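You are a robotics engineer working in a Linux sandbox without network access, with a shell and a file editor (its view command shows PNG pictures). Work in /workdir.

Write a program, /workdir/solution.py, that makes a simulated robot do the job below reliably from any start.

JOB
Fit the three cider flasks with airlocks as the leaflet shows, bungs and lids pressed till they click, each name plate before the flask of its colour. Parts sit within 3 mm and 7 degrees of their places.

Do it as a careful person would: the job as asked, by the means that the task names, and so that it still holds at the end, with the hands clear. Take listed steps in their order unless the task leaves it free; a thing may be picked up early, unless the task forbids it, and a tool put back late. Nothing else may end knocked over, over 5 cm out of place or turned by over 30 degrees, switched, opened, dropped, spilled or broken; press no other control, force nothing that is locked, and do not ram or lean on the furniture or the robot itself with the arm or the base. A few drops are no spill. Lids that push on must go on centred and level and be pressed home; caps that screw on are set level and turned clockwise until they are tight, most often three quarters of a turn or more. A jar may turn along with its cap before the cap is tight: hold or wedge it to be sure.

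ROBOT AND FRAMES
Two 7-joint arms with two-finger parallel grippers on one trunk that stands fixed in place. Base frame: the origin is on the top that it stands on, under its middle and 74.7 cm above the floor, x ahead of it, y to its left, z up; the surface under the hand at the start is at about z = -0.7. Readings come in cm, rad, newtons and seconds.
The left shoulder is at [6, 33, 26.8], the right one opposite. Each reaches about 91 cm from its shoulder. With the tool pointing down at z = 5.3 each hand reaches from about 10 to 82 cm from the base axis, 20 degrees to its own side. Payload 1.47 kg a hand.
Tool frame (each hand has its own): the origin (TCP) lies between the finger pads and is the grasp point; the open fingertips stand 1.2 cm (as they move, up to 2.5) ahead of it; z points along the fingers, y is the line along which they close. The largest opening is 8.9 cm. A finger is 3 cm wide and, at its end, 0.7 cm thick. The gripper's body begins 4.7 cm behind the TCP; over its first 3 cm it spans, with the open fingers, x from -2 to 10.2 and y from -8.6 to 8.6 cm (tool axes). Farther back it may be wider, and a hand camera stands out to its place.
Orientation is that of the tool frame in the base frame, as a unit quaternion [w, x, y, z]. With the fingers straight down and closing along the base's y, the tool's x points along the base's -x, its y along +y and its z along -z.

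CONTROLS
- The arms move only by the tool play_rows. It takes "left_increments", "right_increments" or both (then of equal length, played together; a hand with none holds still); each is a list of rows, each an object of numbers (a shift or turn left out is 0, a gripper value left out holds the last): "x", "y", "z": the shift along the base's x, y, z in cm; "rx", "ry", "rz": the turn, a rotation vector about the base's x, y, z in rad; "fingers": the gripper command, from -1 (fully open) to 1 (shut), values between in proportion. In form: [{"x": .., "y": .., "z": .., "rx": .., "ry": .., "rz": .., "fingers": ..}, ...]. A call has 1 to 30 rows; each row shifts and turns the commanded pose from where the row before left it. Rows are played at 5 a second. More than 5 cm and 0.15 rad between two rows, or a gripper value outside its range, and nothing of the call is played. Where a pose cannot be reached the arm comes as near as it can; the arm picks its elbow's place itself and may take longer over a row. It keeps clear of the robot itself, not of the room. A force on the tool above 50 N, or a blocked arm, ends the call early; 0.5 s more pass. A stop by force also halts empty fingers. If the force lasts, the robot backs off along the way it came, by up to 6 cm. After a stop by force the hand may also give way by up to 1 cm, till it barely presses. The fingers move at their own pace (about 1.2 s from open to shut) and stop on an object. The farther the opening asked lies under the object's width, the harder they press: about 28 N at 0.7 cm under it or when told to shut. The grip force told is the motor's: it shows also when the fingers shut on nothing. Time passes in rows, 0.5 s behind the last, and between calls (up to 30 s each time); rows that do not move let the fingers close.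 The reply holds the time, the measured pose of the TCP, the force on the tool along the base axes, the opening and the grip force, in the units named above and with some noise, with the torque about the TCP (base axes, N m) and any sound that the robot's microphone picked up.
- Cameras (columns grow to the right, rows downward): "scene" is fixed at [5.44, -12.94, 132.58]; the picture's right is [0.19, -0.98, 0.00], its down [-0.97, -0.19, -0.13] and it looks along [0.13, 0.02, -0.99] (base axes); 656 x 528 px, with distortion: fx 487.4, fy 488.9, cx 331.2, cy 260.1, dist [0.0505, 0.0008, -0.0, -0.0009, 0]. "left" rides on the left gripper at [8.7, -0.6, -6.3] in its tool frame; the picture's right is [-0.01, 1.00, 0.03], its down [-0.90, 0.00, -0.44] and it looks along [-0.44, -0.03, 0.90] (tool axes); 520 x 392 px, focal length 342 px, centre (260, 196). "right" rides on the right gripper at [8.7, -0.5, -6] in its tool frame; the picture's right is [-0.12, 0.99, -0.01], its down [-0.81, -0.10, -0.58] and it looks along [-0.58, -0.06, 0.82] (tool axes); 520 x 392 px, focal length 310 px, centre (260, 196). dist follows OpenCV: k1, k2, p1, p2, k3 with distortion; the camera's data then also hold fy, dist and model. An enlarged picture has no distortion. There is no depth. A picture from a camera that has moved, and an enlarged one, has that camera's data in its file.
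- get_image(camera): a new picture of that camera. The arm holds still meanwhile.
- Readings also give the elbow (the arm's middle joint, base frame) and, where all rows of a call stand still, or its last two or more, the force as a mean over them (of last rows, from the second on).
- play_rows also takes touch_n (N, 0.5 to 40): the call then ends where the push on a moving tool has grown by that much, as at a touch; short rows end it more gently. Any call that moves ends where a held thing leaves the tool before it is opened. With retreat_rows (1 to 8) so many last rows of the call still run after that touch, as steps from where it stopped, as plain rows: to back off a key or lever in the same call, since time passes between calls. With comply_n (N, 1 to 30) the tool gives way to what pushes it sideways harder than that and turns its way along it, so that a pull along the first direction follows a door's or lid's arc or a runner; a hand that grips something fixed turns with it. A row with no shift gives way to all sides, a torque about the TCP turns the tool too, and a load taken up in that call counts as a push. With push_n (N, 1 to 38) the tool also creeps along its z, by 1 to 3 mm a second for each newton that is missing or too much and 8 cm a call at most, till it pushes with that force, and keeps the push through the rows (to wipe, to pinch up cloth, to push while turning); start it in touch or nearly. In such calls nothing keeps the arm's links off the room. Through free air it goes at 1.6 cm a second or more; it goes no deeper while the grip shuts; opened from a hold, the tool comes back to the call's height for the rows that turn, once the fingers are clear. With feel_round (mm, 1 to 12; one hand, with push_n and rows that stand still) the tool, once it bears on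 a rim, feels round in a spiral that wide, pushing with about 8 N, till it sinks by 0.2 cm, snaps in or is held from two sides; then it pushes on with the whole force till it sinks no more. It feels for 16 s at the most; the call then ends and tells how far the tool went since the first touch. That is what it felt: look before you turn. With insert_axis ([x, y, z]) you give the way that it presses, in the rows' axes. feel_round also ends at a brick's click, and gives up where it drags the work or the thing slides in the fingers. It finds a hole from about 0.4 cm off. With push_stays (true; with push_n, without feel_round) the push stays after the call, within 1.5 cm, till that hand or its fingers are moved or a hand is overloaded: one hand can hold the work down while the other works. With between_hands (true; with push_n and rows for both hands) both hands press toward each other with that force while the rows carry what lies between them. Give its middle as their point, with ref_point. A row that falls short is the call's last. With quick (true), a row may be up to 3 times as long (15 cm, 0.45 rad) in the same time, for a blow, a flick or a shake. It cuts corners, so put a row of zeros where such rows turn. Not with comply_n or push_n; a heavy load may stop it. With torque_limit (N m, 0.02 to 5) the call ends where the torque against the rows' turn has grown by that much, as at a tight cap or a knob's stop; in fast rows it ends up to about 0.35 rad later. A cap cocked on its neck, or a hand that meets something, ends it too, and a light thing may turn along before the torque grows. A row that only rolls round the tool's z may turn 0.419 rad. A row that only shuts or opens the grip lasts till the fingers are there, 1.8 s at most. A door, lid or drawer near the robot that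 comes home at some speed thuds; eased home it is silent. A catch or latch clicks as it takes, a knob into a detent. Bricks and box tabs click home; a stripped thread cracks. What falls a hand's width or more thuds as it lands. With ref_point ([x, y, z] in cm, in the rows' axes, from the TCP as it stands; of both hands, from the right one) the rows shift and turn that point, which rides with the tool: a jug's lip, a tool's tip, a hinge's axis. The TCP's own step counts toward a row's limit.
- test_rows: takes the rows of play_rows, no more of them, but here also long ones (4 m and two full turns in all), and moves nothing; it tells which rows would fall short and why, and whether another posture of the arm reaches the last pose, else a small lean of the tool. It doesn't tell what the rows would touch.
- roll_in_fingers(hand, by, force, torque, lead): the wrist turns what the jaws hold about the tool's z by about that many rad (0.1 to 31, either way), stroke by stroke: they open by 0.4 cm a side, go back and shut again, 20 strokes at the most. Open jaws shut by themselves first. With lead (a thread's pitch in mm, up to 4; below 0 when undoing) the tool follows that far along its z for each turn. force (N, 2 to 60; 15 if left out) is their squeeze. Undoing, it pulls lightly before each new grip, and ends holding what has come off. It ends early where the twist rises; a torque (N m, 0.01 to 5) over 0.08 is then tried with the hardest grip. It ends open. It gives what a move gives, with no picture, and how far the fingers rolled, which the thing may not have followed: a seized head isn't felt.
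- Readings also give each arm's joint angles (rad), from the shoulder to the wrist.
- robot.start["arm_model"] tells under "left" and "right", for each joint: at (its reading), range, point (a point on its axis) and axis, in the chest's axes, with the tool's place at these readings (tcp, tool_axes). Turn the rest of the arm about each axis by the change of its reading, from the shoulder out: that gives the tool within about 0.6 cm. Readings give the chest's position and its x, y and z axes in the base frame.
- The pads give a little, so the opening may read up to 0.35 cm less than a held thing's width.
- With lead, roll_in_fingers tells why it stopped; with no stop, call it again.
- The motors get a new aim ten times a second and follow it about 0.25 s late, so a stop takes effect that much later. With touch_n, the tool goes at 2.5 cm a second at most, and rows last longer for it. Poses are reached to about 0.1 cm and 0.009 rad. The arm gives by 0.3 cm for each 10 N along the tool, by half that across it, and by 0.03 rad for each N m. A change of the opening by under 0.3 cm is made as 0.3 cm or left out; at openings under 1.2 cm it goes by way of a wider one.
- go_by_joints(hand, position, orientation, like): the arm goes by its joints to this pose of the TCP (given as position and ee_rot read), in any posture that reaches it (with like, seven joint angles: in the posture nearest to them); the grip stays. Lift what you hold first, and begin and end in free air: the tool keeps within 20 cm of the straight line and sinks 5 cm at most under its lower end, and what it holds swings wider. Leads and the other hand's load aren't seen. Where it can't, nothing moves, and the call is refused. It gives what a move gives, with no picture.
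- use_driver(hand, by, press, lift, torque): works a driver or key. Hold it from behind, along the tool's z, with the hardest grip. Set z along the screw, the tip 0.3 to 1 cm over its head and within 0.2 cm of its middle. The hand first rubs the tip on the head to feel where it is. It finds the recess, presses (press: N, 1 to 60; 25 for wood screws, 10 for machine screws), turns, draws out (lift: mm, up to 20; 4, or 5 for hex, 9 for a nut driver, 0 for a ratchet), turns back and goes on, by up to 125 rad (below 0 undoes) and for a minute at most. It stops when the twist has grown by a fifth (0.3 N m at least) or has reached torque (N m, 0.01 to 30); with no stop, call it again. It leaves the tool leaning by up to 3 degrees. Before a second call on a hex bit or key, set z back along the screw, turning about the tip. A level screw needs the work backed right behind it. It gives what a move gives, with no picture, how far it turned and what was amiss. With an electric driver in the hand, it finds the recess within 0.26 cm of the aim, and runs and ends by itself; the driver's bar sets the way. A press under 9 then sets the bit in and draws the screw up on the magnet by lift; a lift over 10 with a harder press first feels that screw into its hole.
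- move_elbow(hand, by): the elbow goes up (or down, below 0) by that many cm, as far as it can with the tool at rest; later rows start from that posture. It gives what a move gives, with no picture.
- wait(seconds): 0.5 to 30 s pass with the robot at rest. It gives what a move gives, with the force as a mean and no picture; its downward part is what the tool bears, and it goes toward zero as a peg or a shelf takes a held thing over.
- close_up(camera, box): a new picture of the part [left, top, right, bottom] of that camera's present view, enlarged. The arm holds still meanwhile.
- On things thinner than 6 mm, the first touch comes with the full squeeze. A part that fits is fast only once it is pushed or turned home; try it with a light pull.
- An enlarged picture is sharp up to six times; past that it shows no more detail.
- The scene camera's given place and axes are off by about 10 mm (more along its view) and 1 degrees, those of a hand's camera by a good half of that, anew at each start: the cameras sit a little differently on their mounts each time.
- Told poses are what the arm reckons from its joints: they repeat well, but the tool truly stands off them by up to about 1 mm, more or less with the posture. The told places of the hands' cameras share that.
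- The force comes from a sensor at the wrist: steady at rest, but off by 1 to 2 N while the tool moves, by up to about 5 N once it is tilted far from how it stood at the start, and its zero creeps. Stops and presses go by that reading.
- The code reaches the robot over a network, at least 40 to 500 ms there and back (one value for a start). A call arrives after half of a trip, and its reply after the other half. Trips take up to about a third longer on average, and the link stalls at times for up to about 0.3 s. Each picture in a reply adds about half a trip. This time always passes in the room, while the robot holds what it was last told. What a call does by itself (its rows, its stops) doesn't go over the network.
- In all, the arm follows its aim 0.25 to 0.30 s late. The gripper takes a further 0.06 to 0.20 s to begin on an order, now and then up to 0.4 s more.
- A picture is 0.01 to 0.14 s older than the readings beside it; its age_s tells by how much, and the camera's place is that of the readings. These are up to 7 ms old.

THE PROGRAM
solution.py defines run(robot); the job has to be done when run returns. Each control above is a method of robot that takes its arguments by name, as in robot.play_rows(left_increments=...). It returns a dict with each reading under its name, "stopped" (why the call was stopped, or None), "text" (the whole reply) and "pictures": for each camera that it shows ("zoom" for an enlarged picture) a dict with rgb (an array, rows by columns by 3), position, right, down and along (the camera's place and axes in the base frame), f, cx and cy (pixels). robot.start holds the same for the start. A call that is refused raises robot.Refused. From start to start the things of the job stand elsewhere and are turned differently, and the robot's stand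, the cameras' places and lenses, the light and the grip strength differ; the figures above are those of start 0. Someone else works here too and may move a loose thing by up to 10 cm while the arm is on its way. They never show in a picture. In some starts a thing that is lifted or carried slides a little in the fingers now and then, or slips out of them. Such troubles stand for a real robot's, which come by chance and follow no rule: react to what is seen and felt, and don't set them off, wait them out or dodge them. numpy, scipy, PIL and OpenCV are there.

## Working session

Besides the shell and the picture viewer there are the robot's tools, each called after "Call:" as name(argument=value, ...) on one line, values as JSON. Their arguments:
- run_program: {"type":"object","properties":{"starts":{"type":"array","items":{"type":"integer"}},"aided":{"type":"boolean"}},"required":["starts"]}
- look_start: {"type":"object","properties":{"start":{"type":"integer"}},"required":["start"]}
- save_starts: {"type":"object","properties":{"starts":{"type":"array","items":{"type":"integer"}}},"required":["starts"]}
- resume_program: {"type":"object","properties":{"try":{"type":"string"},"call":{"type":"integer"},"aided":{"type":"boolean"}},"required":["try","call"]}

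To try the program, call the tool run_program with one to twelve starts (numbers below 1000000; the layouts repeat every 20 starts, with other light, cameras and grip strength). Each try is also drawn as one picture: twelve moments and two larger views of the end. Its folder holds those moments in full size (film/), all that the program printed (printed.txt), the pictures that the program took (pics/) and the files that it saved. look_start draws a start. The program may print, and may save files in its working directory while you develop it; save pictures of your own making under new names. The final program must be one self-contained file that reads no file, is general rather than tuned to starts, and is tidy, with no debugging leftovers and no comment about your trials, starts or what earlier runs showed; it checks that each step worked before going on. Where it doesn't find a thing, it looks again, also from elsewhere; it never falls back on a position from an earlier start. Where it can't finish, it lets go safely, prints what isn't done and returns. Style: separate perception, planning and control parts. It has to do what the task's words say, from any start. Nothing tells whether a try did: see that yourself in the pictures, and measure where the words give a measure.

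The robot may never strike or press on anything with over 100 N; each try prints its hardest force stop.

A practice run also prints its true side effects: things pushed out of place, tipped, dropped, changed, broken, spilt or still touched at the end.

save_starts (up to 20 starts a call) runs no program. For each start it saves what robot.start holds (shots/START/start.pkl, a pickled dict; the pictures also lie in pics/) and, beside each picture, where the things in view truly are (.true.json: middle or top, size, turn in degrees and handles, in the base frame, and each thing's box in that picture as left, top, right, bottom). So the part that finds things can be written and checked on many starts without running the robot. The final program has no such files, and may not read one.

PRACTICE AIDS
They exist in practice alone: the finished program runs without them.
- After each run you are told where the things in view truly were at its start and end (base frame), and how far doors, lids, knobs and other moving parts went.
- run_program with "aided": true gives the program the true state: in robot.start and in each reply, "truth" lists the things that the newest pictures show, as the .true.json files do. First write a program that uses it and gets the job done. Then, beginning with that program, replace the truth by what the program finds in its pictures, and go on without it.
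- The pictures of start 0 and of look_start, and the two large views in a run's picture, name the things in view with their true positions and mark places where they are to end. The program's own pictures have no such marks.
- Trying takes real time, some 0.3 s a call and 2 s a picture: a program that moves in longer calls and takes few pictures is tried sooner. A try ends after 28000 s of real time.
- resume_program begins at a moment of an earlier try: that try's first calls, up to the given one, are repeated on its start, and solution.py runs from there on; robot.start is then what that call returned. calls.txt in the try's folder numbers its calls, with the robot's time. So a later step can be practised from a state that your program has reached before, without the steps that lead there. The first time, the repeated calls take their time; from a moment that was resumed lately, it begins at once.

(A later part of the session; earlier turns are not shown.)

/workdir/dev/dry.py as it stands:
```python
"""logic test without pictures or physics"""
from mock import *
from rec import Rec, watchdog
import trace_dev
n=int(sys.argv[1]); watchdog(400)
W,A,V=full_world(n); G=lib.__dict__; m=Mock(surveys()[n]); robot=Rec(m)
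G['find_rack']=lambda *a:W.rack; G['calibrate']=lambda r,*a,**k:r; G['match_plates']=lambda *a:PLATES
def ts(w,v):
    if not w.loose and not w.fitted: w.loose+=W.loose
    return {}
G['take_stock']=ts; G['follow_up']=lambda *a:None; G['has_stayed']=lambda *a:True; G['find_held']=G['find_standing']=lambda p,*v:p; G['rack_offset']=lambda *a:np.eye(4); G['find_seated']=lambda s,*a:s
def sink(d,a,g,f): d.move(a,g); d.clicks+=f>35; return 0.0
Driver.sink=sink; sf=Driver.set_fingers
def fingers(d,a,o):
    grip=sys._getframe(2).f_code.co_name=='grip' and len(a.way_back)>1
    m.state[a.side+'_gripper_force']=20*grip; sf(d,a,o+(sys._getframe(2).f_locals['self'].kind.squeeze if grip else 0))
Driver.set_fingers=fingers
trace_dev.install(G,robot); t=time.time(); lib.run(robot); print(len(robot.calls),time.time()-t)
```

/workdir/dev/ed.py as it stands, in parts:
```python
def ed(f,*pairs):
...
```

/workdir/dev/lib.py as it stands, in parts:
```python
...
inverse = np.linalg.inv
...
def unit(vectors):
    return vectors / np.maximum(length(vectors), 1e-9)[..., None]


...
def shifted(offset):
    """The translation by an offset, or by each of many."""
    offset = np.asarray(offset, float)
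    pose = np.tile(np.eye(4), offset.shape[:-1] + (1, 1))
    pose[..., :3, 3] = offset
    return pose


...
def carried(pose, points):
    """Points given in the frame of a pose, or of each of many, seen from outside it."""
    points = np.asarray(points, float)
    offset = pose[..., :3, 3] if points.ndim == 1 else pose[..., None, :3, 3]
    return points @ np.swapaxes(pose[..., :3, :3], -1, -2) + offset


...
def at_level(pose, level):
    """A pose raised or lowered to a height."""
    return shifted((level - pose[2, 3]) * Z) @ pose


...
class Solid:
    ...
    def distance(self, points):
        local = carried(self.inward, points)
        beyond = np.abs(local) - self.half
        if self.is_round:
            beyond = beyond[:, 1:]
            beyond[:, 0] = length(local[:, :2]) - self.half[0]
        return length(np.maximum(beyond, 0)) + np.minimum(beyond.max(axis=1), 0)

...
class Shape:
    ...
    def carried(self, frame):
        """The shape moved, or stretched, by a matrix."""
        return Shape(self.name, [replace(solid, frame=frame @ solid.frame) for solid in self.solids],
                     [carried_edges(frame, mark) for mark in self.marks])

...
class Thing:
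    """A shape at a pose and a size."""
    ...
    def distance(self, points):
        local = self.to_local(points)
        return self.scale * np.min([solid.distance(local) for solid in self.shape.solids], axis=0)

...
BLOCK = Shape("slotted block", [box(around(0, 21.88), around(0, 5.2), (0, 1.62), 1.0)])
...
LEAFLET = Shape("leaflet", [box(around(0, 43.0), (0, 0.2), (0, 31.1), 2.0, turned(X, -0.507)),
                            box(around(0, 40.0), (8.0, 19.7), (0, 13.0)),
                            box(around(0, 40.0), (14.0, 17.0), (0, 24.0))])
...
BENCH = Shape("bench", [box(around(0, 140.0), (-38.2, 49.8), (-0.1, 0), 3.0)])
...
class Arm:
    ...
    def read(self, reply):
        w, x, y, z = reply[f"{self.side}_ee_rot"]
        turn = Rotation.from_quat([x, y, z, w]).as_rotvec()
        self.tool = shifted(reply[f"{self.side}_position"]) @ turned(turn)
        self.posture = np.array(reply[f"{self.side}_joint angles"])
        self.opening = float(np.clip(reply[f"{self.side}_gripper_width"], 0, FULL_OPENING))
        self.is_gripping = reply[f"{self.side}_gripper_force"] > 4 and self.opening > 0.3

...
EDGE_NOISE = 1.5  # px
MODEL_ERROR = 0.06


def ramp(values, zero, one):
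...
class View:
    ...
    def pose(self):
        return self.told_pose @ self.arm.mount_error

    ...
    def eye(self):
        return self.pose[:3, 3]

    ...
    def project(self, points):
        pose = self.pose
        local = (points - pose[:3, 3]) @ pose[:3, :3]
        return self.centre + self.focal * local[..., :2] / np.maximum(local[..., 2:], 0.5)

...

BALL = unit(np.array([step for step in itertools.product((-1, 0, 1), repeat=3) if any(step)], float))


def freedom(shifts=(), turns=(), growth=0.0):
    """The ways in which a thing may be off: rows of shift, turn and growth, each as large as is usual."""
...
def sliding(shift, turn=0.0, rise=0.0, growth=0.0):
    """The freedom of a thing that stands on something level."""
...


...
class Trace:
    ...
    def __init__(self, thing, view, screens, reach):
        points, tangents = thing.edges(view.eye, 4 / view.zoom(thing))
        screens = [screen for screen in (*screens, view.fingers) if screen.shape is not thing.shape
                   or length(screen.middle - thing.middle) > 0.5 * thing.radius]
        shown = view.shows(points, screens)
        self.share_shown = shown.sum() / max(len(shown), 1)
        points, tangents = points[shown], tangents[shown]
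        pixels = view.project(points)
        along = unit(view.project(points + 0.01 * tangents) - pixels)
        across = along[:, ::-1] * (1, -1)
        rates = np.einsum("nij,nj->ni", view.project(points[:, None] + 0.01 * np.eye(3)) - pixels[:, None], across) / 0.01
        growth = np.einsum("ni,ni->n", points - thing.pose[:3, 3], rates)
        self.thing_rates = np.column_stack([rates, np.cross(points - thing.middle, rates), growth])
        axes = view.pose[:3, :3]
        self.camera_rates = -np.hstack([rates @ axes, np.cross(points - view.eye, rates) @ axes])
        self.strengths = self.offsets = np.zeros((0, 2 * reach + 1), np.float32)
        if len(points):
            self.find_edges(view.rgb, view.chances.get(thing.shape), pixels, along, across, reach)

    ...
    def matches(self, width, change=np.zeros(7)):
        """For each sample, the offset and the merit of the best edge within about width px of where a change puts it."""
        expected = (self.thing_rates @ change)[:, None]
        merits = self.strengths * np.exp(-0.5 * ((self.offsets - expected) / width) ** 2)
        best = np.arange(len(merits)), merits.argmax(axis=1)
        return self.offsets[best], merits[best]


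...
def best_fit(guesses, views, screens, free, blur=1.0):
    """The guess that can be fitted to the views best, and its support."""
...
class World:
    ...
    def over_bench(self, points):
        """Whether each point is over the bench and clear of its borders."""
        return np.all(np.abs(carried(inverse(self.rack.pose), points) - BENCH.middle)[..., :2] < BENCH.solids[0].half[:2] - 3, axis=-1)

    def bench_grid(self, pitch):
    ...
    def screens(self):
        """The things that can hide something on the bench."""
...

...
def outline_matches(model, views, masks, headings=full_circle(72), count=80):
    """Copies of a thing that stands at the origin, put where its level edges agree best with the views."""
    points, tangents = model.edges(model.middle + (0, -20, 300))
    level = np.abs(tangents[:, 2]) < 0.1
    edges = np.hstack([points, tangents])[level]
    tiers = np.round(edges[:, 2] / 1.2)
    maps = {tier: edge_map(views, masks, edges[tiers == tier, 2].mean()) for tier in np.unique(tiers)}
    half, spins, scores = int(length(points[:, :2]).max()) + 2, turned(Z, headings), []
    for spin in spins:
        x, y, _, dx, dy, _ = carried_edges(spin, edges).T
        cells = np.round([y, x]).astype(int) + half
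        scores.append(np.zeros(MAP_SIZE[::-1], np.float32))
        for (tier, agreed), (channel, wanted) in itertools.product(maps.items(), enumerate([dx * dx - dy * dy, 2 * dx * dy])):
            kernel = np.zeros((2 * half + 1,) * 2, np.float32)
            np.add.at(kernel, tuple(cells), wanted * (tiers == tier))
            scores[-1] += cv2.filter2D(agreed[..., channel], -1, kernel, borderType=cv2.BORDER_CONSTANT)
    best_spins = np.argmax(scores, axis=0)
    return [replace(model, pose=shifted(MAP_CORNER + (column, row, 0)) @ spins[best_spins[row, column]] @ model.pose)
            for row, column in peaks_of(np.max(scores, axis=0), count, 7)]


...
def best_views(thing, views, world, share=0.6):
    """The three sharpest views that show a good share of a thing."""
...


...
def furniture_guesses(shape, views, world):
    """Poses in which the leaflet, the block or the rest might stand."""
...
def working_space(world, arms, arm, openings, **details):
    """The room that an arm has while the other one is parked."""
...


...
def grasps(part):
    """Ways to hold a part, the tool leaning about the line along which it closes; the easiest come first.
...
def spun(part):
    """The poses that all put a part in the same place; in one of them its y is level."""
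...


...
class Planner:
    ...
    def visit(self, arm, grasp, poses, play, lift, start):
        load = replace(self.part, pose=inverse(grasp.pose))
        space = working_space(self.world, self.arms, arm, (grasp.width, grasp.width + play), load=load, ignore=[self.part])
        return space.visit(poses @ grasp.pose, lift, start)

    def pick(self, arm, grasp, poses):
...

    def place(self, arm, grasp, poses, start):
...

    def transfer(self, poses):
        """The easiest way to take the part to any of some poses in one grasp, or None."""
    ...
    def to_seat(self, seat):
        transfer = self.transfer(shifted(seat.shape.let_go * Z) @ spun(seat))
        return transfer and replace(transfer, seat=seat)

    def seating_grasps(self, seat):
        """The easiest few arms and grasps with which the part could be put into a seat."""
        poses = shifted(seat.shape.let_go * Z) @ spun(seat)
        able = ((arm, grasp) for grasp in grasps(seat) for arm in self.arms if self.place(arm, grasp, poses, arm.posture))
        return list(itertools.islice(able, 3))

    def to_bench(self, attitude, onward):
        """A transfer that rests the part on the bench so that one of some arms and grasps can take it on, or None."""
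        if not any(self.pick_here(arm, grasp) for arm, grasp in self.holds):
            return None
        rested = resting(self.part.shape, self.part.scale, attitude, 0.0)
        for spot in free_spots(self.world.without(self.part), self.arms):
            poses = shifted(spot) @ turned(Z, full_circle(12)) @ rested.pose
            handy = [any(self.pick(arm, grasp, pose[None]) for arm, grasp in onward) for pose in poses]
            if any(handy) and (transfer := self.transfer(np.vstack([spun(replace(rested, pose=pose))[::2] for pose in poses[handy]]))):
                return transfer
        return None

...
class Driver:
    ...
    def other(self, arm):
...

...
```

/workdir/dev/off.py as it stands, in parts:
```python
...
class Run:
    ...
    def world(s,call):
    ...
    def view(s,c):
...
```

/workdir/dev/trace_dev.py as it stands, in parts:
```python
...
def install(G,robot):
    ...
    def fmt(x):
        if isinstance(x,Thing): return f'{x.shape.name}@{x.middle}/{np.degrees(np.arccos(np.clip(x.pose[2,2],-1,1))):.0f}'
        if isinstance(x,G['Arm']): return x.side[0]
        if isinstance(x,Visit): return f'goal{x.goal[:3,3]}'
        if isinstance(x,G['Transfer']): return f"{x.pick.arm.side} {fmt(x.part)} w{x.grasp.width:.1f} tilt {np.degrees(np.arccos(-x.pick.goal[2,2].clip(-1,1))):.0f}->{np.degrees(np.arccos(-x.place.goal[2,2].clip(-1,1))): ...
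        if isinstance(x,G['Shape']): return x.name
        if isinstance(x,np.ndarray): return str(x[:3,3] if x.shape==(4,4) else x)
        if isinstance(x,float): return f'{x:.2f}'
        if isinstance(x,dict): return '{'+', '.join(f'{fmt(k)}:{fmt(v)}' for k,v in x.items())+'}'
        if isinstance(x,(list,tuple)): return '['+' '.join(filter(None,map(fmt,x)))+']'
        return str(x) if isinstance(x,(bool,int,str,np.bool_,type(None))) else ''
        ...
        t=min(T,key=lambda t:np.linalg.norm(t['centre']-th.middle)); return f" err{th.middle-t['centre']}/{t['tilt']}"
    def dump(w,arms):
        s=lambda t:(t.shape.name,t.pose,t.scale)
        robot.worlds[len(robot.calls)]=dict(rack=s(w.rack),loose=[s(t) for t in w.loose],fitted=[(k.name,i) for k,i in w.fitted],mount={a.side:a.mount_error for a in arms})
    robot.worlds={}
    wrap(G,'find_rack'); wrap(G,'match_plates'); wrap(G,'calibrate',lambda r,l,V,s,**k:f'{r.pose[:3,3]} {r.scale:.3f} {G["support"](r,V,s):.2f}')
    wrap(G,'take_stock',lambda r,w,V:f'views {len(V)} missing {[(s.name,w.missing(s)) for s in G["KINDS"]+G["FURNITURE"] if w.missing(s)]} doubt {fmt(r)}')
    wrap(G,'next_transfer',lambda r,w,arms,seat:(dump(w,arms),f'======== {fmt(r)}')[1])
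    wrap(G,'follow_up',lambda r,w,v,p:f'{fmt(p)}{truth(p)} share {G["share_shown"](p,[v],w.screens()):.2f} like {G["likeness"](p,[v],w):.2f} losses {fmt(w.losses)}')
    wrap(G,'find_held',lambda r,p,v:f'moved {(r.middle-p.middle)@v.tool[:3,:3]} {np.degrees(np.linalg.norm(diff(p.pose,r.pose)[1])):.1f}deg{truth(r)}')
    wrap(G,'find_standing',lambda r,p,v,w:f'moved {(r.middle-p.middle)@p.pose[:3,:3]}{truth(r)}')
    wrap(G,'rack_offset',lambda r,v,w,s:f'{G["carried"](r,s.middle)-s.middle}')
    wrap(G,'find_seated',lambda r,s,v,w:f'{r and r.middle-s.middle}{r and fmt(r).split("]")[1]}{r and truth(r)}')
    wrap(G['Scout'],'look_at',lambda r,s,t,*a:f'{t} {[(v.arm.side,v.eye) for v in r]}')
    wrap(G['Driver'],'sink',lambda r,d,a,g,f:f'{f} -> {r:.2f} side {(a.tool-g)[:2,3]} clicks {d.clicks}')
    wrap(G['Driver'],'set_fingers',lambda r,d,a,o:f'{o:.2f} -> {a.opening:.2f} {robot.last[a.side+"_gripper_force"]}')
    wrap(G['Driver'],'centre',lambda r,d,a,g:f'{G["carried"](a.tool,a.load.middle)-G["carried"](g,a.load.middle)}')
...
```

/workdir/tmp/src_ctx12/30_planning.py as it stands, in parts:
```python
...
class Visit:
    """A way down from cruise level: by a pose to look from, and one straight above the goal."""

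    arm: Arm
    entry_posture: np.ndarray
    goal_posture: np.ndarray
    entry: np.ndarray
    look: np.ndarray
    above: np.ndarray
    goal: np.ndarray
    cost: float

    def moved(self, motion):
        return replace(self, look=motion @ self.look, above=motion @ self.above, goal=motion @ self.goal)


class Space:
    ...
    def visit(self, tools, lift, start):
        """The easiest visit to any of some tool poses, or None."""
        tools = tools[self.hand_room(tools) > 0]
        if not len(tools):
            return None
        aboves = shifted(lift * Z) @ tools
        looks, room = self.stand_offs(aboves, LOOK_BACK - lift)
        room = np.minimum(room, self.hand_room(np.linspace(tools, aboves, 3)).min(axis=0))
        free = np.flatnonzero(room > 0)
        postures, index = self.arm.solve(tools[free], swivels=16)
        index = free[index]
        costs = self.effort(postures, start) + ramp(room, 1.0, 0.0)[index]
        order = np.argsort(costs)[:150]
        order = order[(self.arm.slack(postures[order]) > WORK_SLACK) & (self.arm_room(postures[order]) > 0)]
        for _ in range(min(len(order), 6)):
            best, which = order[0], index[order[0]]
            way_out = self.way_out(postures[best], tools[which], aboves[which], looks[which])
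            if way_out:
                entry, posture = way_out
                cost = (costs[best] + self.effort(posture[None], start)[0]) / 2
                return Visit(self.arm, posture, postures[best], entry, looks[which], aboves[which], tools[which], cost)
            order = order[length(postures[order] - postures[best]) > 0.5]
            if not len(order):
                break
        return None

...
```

```bash
cd /workdir; cat src/27_parts.py; awk 'length>120{print FILENAME":"FNR": "length}' src/*.py; python -m pyflakes dev/lib.py 2>&1 | head; python --version
```

```text
# ======================================================================================
# Perception: finding the parts
# ======================================================================================

LEAST_LIKENESS = 0.2
GOOD_LIKENESS = 0.38
SURE_LIKENESS = 0.52
MOUTH_DARKNESS = 0.5  # how much darker than its rim the mouth of a bell is at least


def on_bench(view, world):
    """The pixels that show where a part can lie, or one that is not known yet."""
    rays = view.rays
    spots = view.eye + rays * ((world.table + 1 - view.eye[2]) / np.minimum(rays[..., 2:], -0.05))
    inside = world.over_bench(spots)
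    tall = [thing for thing in world.screens() if thing.shape not in (BLOCK, REST, RACK)]
    return inside & view.uncovered([*tall, replace(world.rack, shape=Shape("flasks", RACK.solids[1:]))])


def colour_chances(view, world):
    """For each kind, the chance that a pixel has its colour and not that of the wood or of anything else."""
    def odds(tint, spread):
        return np.exp(-0.5 * length((tints - np.float32(tint)) / np.float32(spread)) ** 2)

    if not view.chances:
        tints, bench = view.tints, on_bench(view, world)
        wood = np.median(tints[bench] if bench.mean() > 0.02 else tints.reshape(-1, 3), axis=0)
        against = odds(wood, (0.07, 0.1, 0.45)) + 0.02
        view.chances = {kind: 1 - against / (against + odds(kind.tint + wood * Z, kind.tint_spread)) for kind in KINDS}
    return view.chances


def likeness(part, views, world):
    """How well the views agree with a part's edges and colour, from 0 to 1."""
    inside, beside = [[0.0]], [[0.0]]
    for view in views:
        chances, seen = colour_chances(view, world)[part.shape], view.uncovered([])
        rim = int(view.zoom(part)) + 2
        inside.append(chances[seen & view.silhouette([part])])
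        beside.append(chances[seen & view.silhouette([part], rim) & ~view.silhouette([part], 1)])
    colour = np.concatenate(inside).mean() * ramp(np.concatenate(beside).mean(), 1.1, 0.3)
    return support(part, views, world.things()) * np.sqrt(colour)


def likely_spots(kind, views, masks, world):
    """Places over the bench where the views show a patch of a kind's colour."""
    frame, cells = shifted(MAP_CORNER + (world.table + 0.6 * kind.height) * Z), tuple(2 * MAP_SIZE)
    patches, weights = [], []
    for view, mask in zip(views, masks):
        plan = view.seen_from_above(colour_chances(view, world)[kind] * mask, frame, cells, 0.5)
        patches.append(np.maximum(cv2.GaussianBlur(plan, (0, 0), 3.0) - 1.5 * cv2.blur(plan, (25, 25)), 0))
        weights.append(view.seen_from_above(mask, frame, cells, 0.5))
    scores = mean_of_views(patches, weights) + 0.3 * np.max(patches, axis=0) - 0.04
    return [carried(frame, (column / 2, row / 2, 0)) for row, column in peaks_of(scores, 12, 9)]


def attitudes(kind):
    """The ways in which a part can rest, in groups that differ in tilt; the upright ones come first."""
    if not kind.is_round:
        return [turned(Z, full_circle(9) / 2), turned(Z, full_circle(3) / 4) @ turned(X, -np.pi / 2)]
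    return [turned(Z, full_circle(10 if tilt % 180 else 1)) @ turned(X, -np.radians(tilt)) for tilt in (0, *kind.tilts)]


def best_views(thing, views, world, share=0.6):
    """The three sharpest views that show a good share of a thing."""
    views = sorted(views, key=lambda view: -view.zoom(thing))
    showing = (view for view in views
               if view.shows(thing.corners).any() and share_shown(thing, [view], world.things()) > share)
    return list(itertools.islice(showing, 3))


def name_upright(plate, views):
    """A fallen plate, turned about its middle so that its name reads the right way up."""
    face = np.mgrid[-1.9:2:0.1, 0:1, -1.9:2:0.1].reshape(3, -1).T
    ink = np.zeros(len(face))
    for view in views:
        points = plate.to_world(face + plate.shape.middle + np.copysign(0.4, plate.to_local(view.eye)[1]) * Y)
        colours = sampled(view.rgb, view.project(points)[None])[0]
        ink += length(colours - np.median(colours, axis=0))
    spins = turned(Y, full_circle(4))
    heights = face @ spins[:, :3, 2].T + plate.shape.middle[2]
    return turned_over(plate, spins[np.argmax(ink @ ramp(np.abs(heights - NAME_HEIGHT), 0.9, 0.3))])


def mouth_at_foot(bell, views):
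    """A bell, turned end for end if that puts its foot where the views show its dark mouth."""
    rings, evidence = np.multiply.outer((0.4, 1.1), level_direction(full_circle(16))), 0.0
    for view in views:
        facing = unit(view.eye - bell.middle) @ bell.pose[:3, 2]
        colours = sampled(view.rgb, view.project(bell.to_world(rings + BELL.height * (facing > 0) * Z)))
        middle, rim = np.median(tints_of(colours)[..., 2], axis=1)
        evidence += facing * ramp(abs(facing), 0.2, 0.5) * (rim - middle - MOUTH_DARKNESS)
    return turned_over(bell, turned(X, np.pi)) if evidence > 0 else bell


def right_way_round(part, views):
    """Settles which end of a part is which, where its outline does not tell."""
    if part.shape is BELL:
        return mouth_at_foot(part, views)
    return part if part.shape.is_round or is_upright(part) else name_upright(part, views)


def accounts(kind, spot, views, world):
    """For each tilt at which a part can rest, the one that best fits the views near a spot, and its likeness."""
    size = world.rack.scale
    views = best_views(resting(kind, size, np.eye(4), world.floor_at(spot), spot), views, world)
    for group in attitudes(kind) if views else ():
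        in_block = not kind.is_round and group[0, 2, 2] > 0.5
        floors = {world.table + BLOCK_FLOOR} if in_block else {world.table, world.floor_at(spot)}
        guesses = [resting(kind, size, attitude, floor, spot) for attitude in group for floor in floors]
        part, _ = best_fit(guesses, views, world.things(), sliding(0.9, 0.2 if len(group) > 1 else 0.0))
        if share_shown(part, views, world.things()) > 0.5:
            part = right_way_round(part, views)
            yield part, likeness(part, views, world)


def propped_up(guesses, views, world):
    """The best account of a part that lies askew on something or leans against it, and its likeness.

    Its height is left as guessed unless there are several views.
    """
    rise = 0.8 * (len(views) > 1)
    raised = [replace(guess, pose=shifted(height * Z) @ guess.pose) for guess in guesses for height in {0, 2 * rise}]
    part, _ = best_fit(raised, views, world.things(), freedom([0.8 * X, 0.8 * Y, rise * Z], 0.25 * np.eye(3)))
    part = right_way_round(part, views)
    return part, likeness(part, views, world) * (part.corners[:, 2].min() > world.table - 0.4)


def part_at(kind, spot, views, world):
    """The part of a kind that the views show near a spot, and its likeness.

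    In doubt it stands upright, unless something has gone missing nearby.
    """
    may_have_fallen = world.has_loss_near(spot)
    best, score, guesses = None, 0.0, []
    for part, like in accounts(kind, spot, views, world):
        guesses.append(part)
        if like > (1.3 if best and is_upright(best) and not may_have_fallen else 1.0) * score:
            best, score = part, like
        if score > SURE_LIKENESS and not may_have_fallen:
            break
    if may_have_fallen and LEAST_LIKENESS / 2 < score < SURE_LIKENESS:
        views = best_views(best, views, world)
        part, like = propped_up(guesses, views, world) if len(views) > 1 else (None, 0.0)
        if like > max(1.3 * score, GOOD_LIKENESS):
            return part, like
    return best, score


def parts_at_seats(kind, views, world):
    """The parts of a kind that lie on seats over which something has been lost, each with its likeness."""
    found = {}
    for flask in range(len(FLASK_XS)):
        seat = world.seat(kind, flask)
        if (kind, flask) not in world.fitted and any(length((seat.middle - loss)[:2]) < 6 for loss in world.losses):
            if seen := best_views(seat, views, world, 0.4):
                part, like = propped_up([seat], seen, world)
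                found |= {part: like} if like > LEAST_LIKENESS else {}
    return found


def explained(part, others, views):
    """Whether most of what the views show of a part is accounted for by others."""
    bodies = [view.silhouette([part]) for view in views]
    shared = sum((body & view.silhouette(others)).sum() for body, view in zip(bodies, views))
    return shared >= 0.45 * np.sum(bodies)


def find_parts(kinds, views, world):
    """The parts of some kinds that the views show besides the known ones, each with its likeness, the surest first."""
    masks = [on_bench(view, world) for view in views]
    found, kept = {}, {}
    for kind in sorted(kinds, key=lambda kind: (not kind.is_round, kind is CUP)):
        found |= parts_at_seats(kind, views, world)
        for spot in likely_spots(kind, views, masks, world):
            if not any(like > SURE_LIKENESS and length(part.middle - spot) < 2.5 for part, like in found.items()):
                part, like = part_at(kind, spot, views, world)
                if like > LEAST_LIKENESS:
                    found[part] = like
    for part in sorted(found, key=found.get, reverse=True):
        if not explained(part, [*kept, *world.parts(*KINDS)], best_views(part, views, world, 0.4)):
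            kept[part] = found[part]
    return kept


def furniture_guesses(shape, views, world):
    """Poses in which the leaflet, the block or the rest might stand."""
    size, screens = world.rack.scale, world.screens()
    if shape is BLOCK:
        return [Thing(BLOCK, shifted((world.table - plate.pose[2, 3]) * Z) @ plate.pose @ shifted(slot * size * X), size)
                for plate in world.parts(*PLATES) if is_upright(plate) for slot in BLOCK_SLOTS]
    masks = [view.uncovered(screens) for view in views]
    if shape is LEAFLET:
        model = resting(LEAFLET, 1.0, world.rack.pose, world.table)
        guesses = outline_matches(model, views, masks, np.radians(np.arange(-30, 31, 3)))
    else:
        models = [resting(REST, size, turned(X, roll), world.table) for roll in (0, np.pi / 2)]
        guesses = itertools.chain(*zip(*(outline_matches(model, views, masks) for model in models)))
    return [guess for guess in guesses if world.over_bench(0.7 * guess.corners + 0.3 * guess.middle).all()][:10]


def find_furniture(shape, views, world):
    """The best match for the leaflet, the block or the rest, with its likeness; a single sight counts less."""
    found = {}
    for guess in furniture_guesses(shape, views, world):
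        if seen := best_views(guess, views, world, 0.3 if shape is LEAFLET else 0.5):
            thing, score = best_fit([guess], seen, world.screens(), sliding(1.2, 0.05, 0.1, 0.04 * (shape is LEAFLET)), 1.5)
            if all(other.distance(thing.corners).min() > -1 and thing.distance(other.corners).min() > -1 for other in world.screens()):
                found[thing] = score * (0.7 if shape is LEAFLET or len(seen) == 1 else 1.0)
    return dict(sorted(found.items(), key=lambda pair: -pair[1])[:1])


def take_stock(world, views):
    """Adds to the world what the views surely show. Returns the doubtful things, the likeliest first."""
    found = {}
    for shapes in ([LEAFLET], KINDS, [BLOCK], [REST]):
        if wanted := [shape for shape in shapes if world.missing(shape)]:
            found |= find_parts(wanted, views, world) if shapes is KINDS else find_furniture(*wanted, views, world)
            world.admit([thing for thing, like in found.items() if like > GOOD_LIKENESS])
    return [thing for thing in sorted(found, key=found.get, reverse=True) if found[thing] <= GOOD_LIKENESS]


src/20_perception.py:137: 122
src/20_perception.py:162: 121
src/25_finding.py:25: 135
src/25_finding.py:115: 126
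src/27_parts.py:190: 121
src/27_parts.py:207: 124
src/27_parts.py:208: 135
src/30_planning.py:402: 123
src/30_planning.py:431: 122
src/30_planning.py:442: 135
python3.13: No module named pyflakes
Python 3.13.15
```

```bash
cd /workdir/dev; python - <<'E'
from ed import ed
ed('20_perception.py',
'''        rates = np.einsum("nij,nj->ni", view.project(points[:, None] + 0.01 * np.eye(3)) - pixels[:, None], across) / 0.01
''','''        moved = view.project(points[:, None] + 0.01 * np.eye(3)) - pixels[:, None]
        rates = np.einsum("nij,nj->ni", moved, across) / 0.01
''',
'''"""For each sample, the offset and the merit of the best edge within about width px of where a change puts it."""''',
'''"""For each sample, the offset and merit of the best edge within about width px of where a change puts it."""''',
'''

BALL = unit(np.array([step for step in itertools.product((-1, 0, 1), repeat=3) if any(step)], float))
''','',
'''MODEL_ERROR = 0.06
''','''MODEL_ERROR = 0.06
BALL = unit(np.array([step for step in itertools.product((-1, 0, 1), repeat=3) if any(step)], float))
''')
ed('25_finding.py',
'''        return np.all(np.abs(carried(inverse(self.rack.pose), points) - BENCH.middle)[..., :2] < BENCH.solids[0].half[:2] - 3, axis=-1)
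''','''        offsets = np.abs(carried(inverse(self.rack.pose), points) - BENCH.middle)
        return np.all(offsets[..., :2] < BENCH.solids[0].half[:2] - 3, axis=-1)
''',
'''        for (tier, agreed), (channel, wanted) in itertools.product(maps.items(), enumerate([dx * dx - dy * dy, 2 * dx * dy])):
''','''        doubled = [dx * dx - dy * dy, 2 * dx * dy]
        for (tier, agreed), (channel, wanted) in itertools.product(maps.items(), enumerate(doubled)):
''')
ed('27_parts.py',
'''        return [Thing(BLOCK, shifted((world.table - plate.pose[2, 3]) * Z) @ plate.pose @ shifted(slot * size * X), size)
''','''        return [Thing(BLOCK, at_level(plate.pose, world.table) @ shifted(slot * size * X), size)
''',
('''    found = {}
    for guess in furniture_guesses''','''                found[thing] = score *'''),
'''    found, screens = {}, world.screens()
    for guess in furniture_guesses(shape, views, world):
        if seen := best_views(guess, views, world, 0.3 if shape is LEAFLET else 0.5):
            thing, score = best_fit([guess], seen, screens, sliding(1.2, 0.05, 0.1, 0.04 * (shape is LEAFLET)), 1.5)
            if not any(overlap(thing, other) for other in screens):
''',
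'''def find_furniture(''','''def overlap(thing, other):
    return min(other.distance(thing.corners).min(), thing.distance(other.corners).min()) < -1


def find_furniture(''')
ed('30_planning.py',
'''        load = replace(self.part, pose=inverse(grasp.pose))
        space = working_space(self.world, self.arms, arm, (grasp.width, grasp.width + play), load=load, ignore=[self.part])
''','''        load, openings = replace(self.part, pose=inverse(grasp.pose)), (grasp.width, grasp.width + play)
        space = working_space(self.world, self.arms, arm, openings, load=load, ignore=[self.part])
''',
'''        able = ((arm, grasp) for grasp in grasps(seat) for arm in self.arms if self.place(arm, grasp, poses, arm.posture))
''','''        able = ((arm, grasp) for grasp in grasps(seat) for arm in self.arms
                if self.place(arm, grasp, poses, arm.posture))
''',
('''            handy = [any(self.pick''','''                return transfer
'''),
'''            handy = [spun(replace(rested, pose=pose))[::2] for pose in poses
                     if any(self.pick(arm, grasp, pose[None]) for arm, grasp in onward)]
            if handy and (transfer := self.transfer(np.vstack(handy))):
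''')
E
python build.py; awk 'length>120{print FILENAME":"FNR": "length}' lib.py; cat > unused.py <<'E'
import ast,collections,re
s=open('/workdir/dev/lib.py').read(); t=ast.parse(s); use=collections.Counter(); d=set()
for n in ast.walk(t):
    if isinstance(n,ast.Name): (use.update([n.id]) if isinstance(n.ctx,ast.Load) else d.add(n.id))
    if isinstance(n,ast.Attribute): (use.update([n.attr]) if isinstance(n.ctx,ast.Load) else d.add(n.attr))
    if isinstance(n,(ast.FunctionDef,ast.ClassDef)): d.add(n.name)
    if isinstance(n,ast.alias): d.add(n.asname or n.name)
print('never used',[x for x in d if not use[x]])
for f in ast.walk(t):
    if isinstance(f,ast.FunctionDef):
        L={n.id for n in ast.walk(f) if isinstance(n,ast.Name) and isinstance(n.ctx,ast.Load)}
        S={n.id for n in ast.walk(f) if isinstance(n,ast.Name) and isinstance(n.ctx,ast.Store)}|{a.arg for a in f.args.args}
        if S-L-{'_','self'}: print(f.name,S-L-{'_','self'})
print('blank runs',[s[:m.start()].count('\n') for m in re.finditer(r'\n{4,}',s)], [s[:m.start()].count('\n') for m in re.finditer(r'[^\n]\n\n?(def|class) ',s) if '@' not in s[:m.start()+1].splitlines()[-1][:1]])
E
python unused.py; cd ..; python dev/build.py dev/x_dev.py; cd tmp; timeout 300 python ../dev/dry.py 2 | tail -2; cd ../dev; timeout 250 python find_test.py 9 | tail -3 | cut -c1-250
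```

```text
2467 lines
never used ['goal_posture', '__init__', '_', 'run']
blank runs [] []
2467 lines
All three flasks are fitted.
459 26.383719444274902
9 34 | 47 | 24(e0.7) | 60 60 54 | 74 63 43 | 61 60 57 | 60 59 58 27s
```

```bash
cd /workdir/dev; python - <<'E'
from ed import ed
ed('30_planning.py','    goal_posture: np.ndarray\n','','Visit(self.arm, posture, postures[best], entry,','Visit(self.arm, posture, entry,')
s=open('trace_dev.py').read().replace(' q{x.pick.goal_posture} q{x.place.goal_posture}','').replace(' losses {fmt(w.losses)}',' losses {len(w.losses)}'); open('trace_dev.py','w').write(s)
E
cd ..; cat dev/rec.py | head -50; cat dev/odd.sh; python dev/build.py dev/x_dev.py; cd tmp; timeout 300 python ../dev/dry.py 9 | tail -2
```

```text
import pickle, time, numpy as np, cv2
def watchdog(sec):
    import signal, faulthandler
    def h(*a): raise KeyboardInterrupt('watchdog')
    try: signal.signal(signal.SIGALRM,h); signal.alarm(int(sec))
    except ValueError: pass
    faulthandler.dump_traceback_later(sec+60,exit=True,file=open('watchdog.txt','w'))
class Rec:
    """records every call and reply"""
    def __init__(s,r):
        s.r=r; s.start=r.start; s.Refused=r.Refused; s.calls=[]; s.last=r.start; s.log=[]; s.wall=0; s.t0=time.time(); s.resumed=None
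        if r.start.get('t',1)>0.5:
            s.resumed=R=pickle.load(open('/workdir/tmp/resume.pkl','rb')); s.calls=[('old',{},'')]*R['call']
            s.start={**R['start'],**s.wait(seconds=0.5)}; s.start['pictures']={c:s.get_image(camera=c)['pictures'][c] for c in('left','right')}
    def __getattr__(s,n):
        def f(**k):
            t=time.time()
            try: r=getattr(s.r,n)(**k)
            except s.Refused as e:
                print('  # refused',n,e); s.calls.append((n,k,str(e))); raise
            finally: s.wall+=time.time()-t
            s.calls.append((n,k,r))
            if 'left_position' in r: s.last=r
            if n=='go_by_joints':
                q=np.array(r[k['hand']+'_joint angles'])
                if abs(q-k['like']).max()>0.12 or r['stopped']: print('  # joints off',len(s.calls),k['hand'],np.round(k['like'],2),q.round(2),r['stopped'])
            if n=='play_rows' and r['stopped'] and 'as was asked' not in r['stopped']: print('  # stop',len(s.calls),r['stopped'][:150])
            if r.get('heard'): print('  # heard',len(s.calls),r['heard'])
            for p in (r.get('pictures') or {}).values():
                s.log.append(dict(cam=k['camera'],tag=f'c{len(s.calls)}',pic=p,state={a:b for a,b in s.last.items() if a not in('pictures','text')},truth=r.get('truth')))
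            return r
        return f
    def save(s):
        print(f'  # calls {len(s.calls)} pics {len(s.log)} sim {s.last["t"]:.0f} robot wall {s.wall:.0f} own {time.time()-s.t0-s.wall:.0f}')
        pickle.dump(dict(start=s.start,log=s.log,calls=s.calls,worlds=s.__dict__.get('worlds')),open('log.pkl','wb'))
#!/bin/bash
# dev/odd.sh RUN...: only the unusual lines of traces
for d in "$@"; do for r in /workdir/runs/$d*; do echo "== $(basename $r)"; /workdir/dev/tr.sh $(basename $r) | grep "Setback\|# \|False\|None *$\|Giving\|Not done\|All three\|Error\|take_stock.*\[(" | grep -v "press_home" | cut -c1-130; done; done
2466 lines
All three flasks are fitted.
436 14.607525110244751
```

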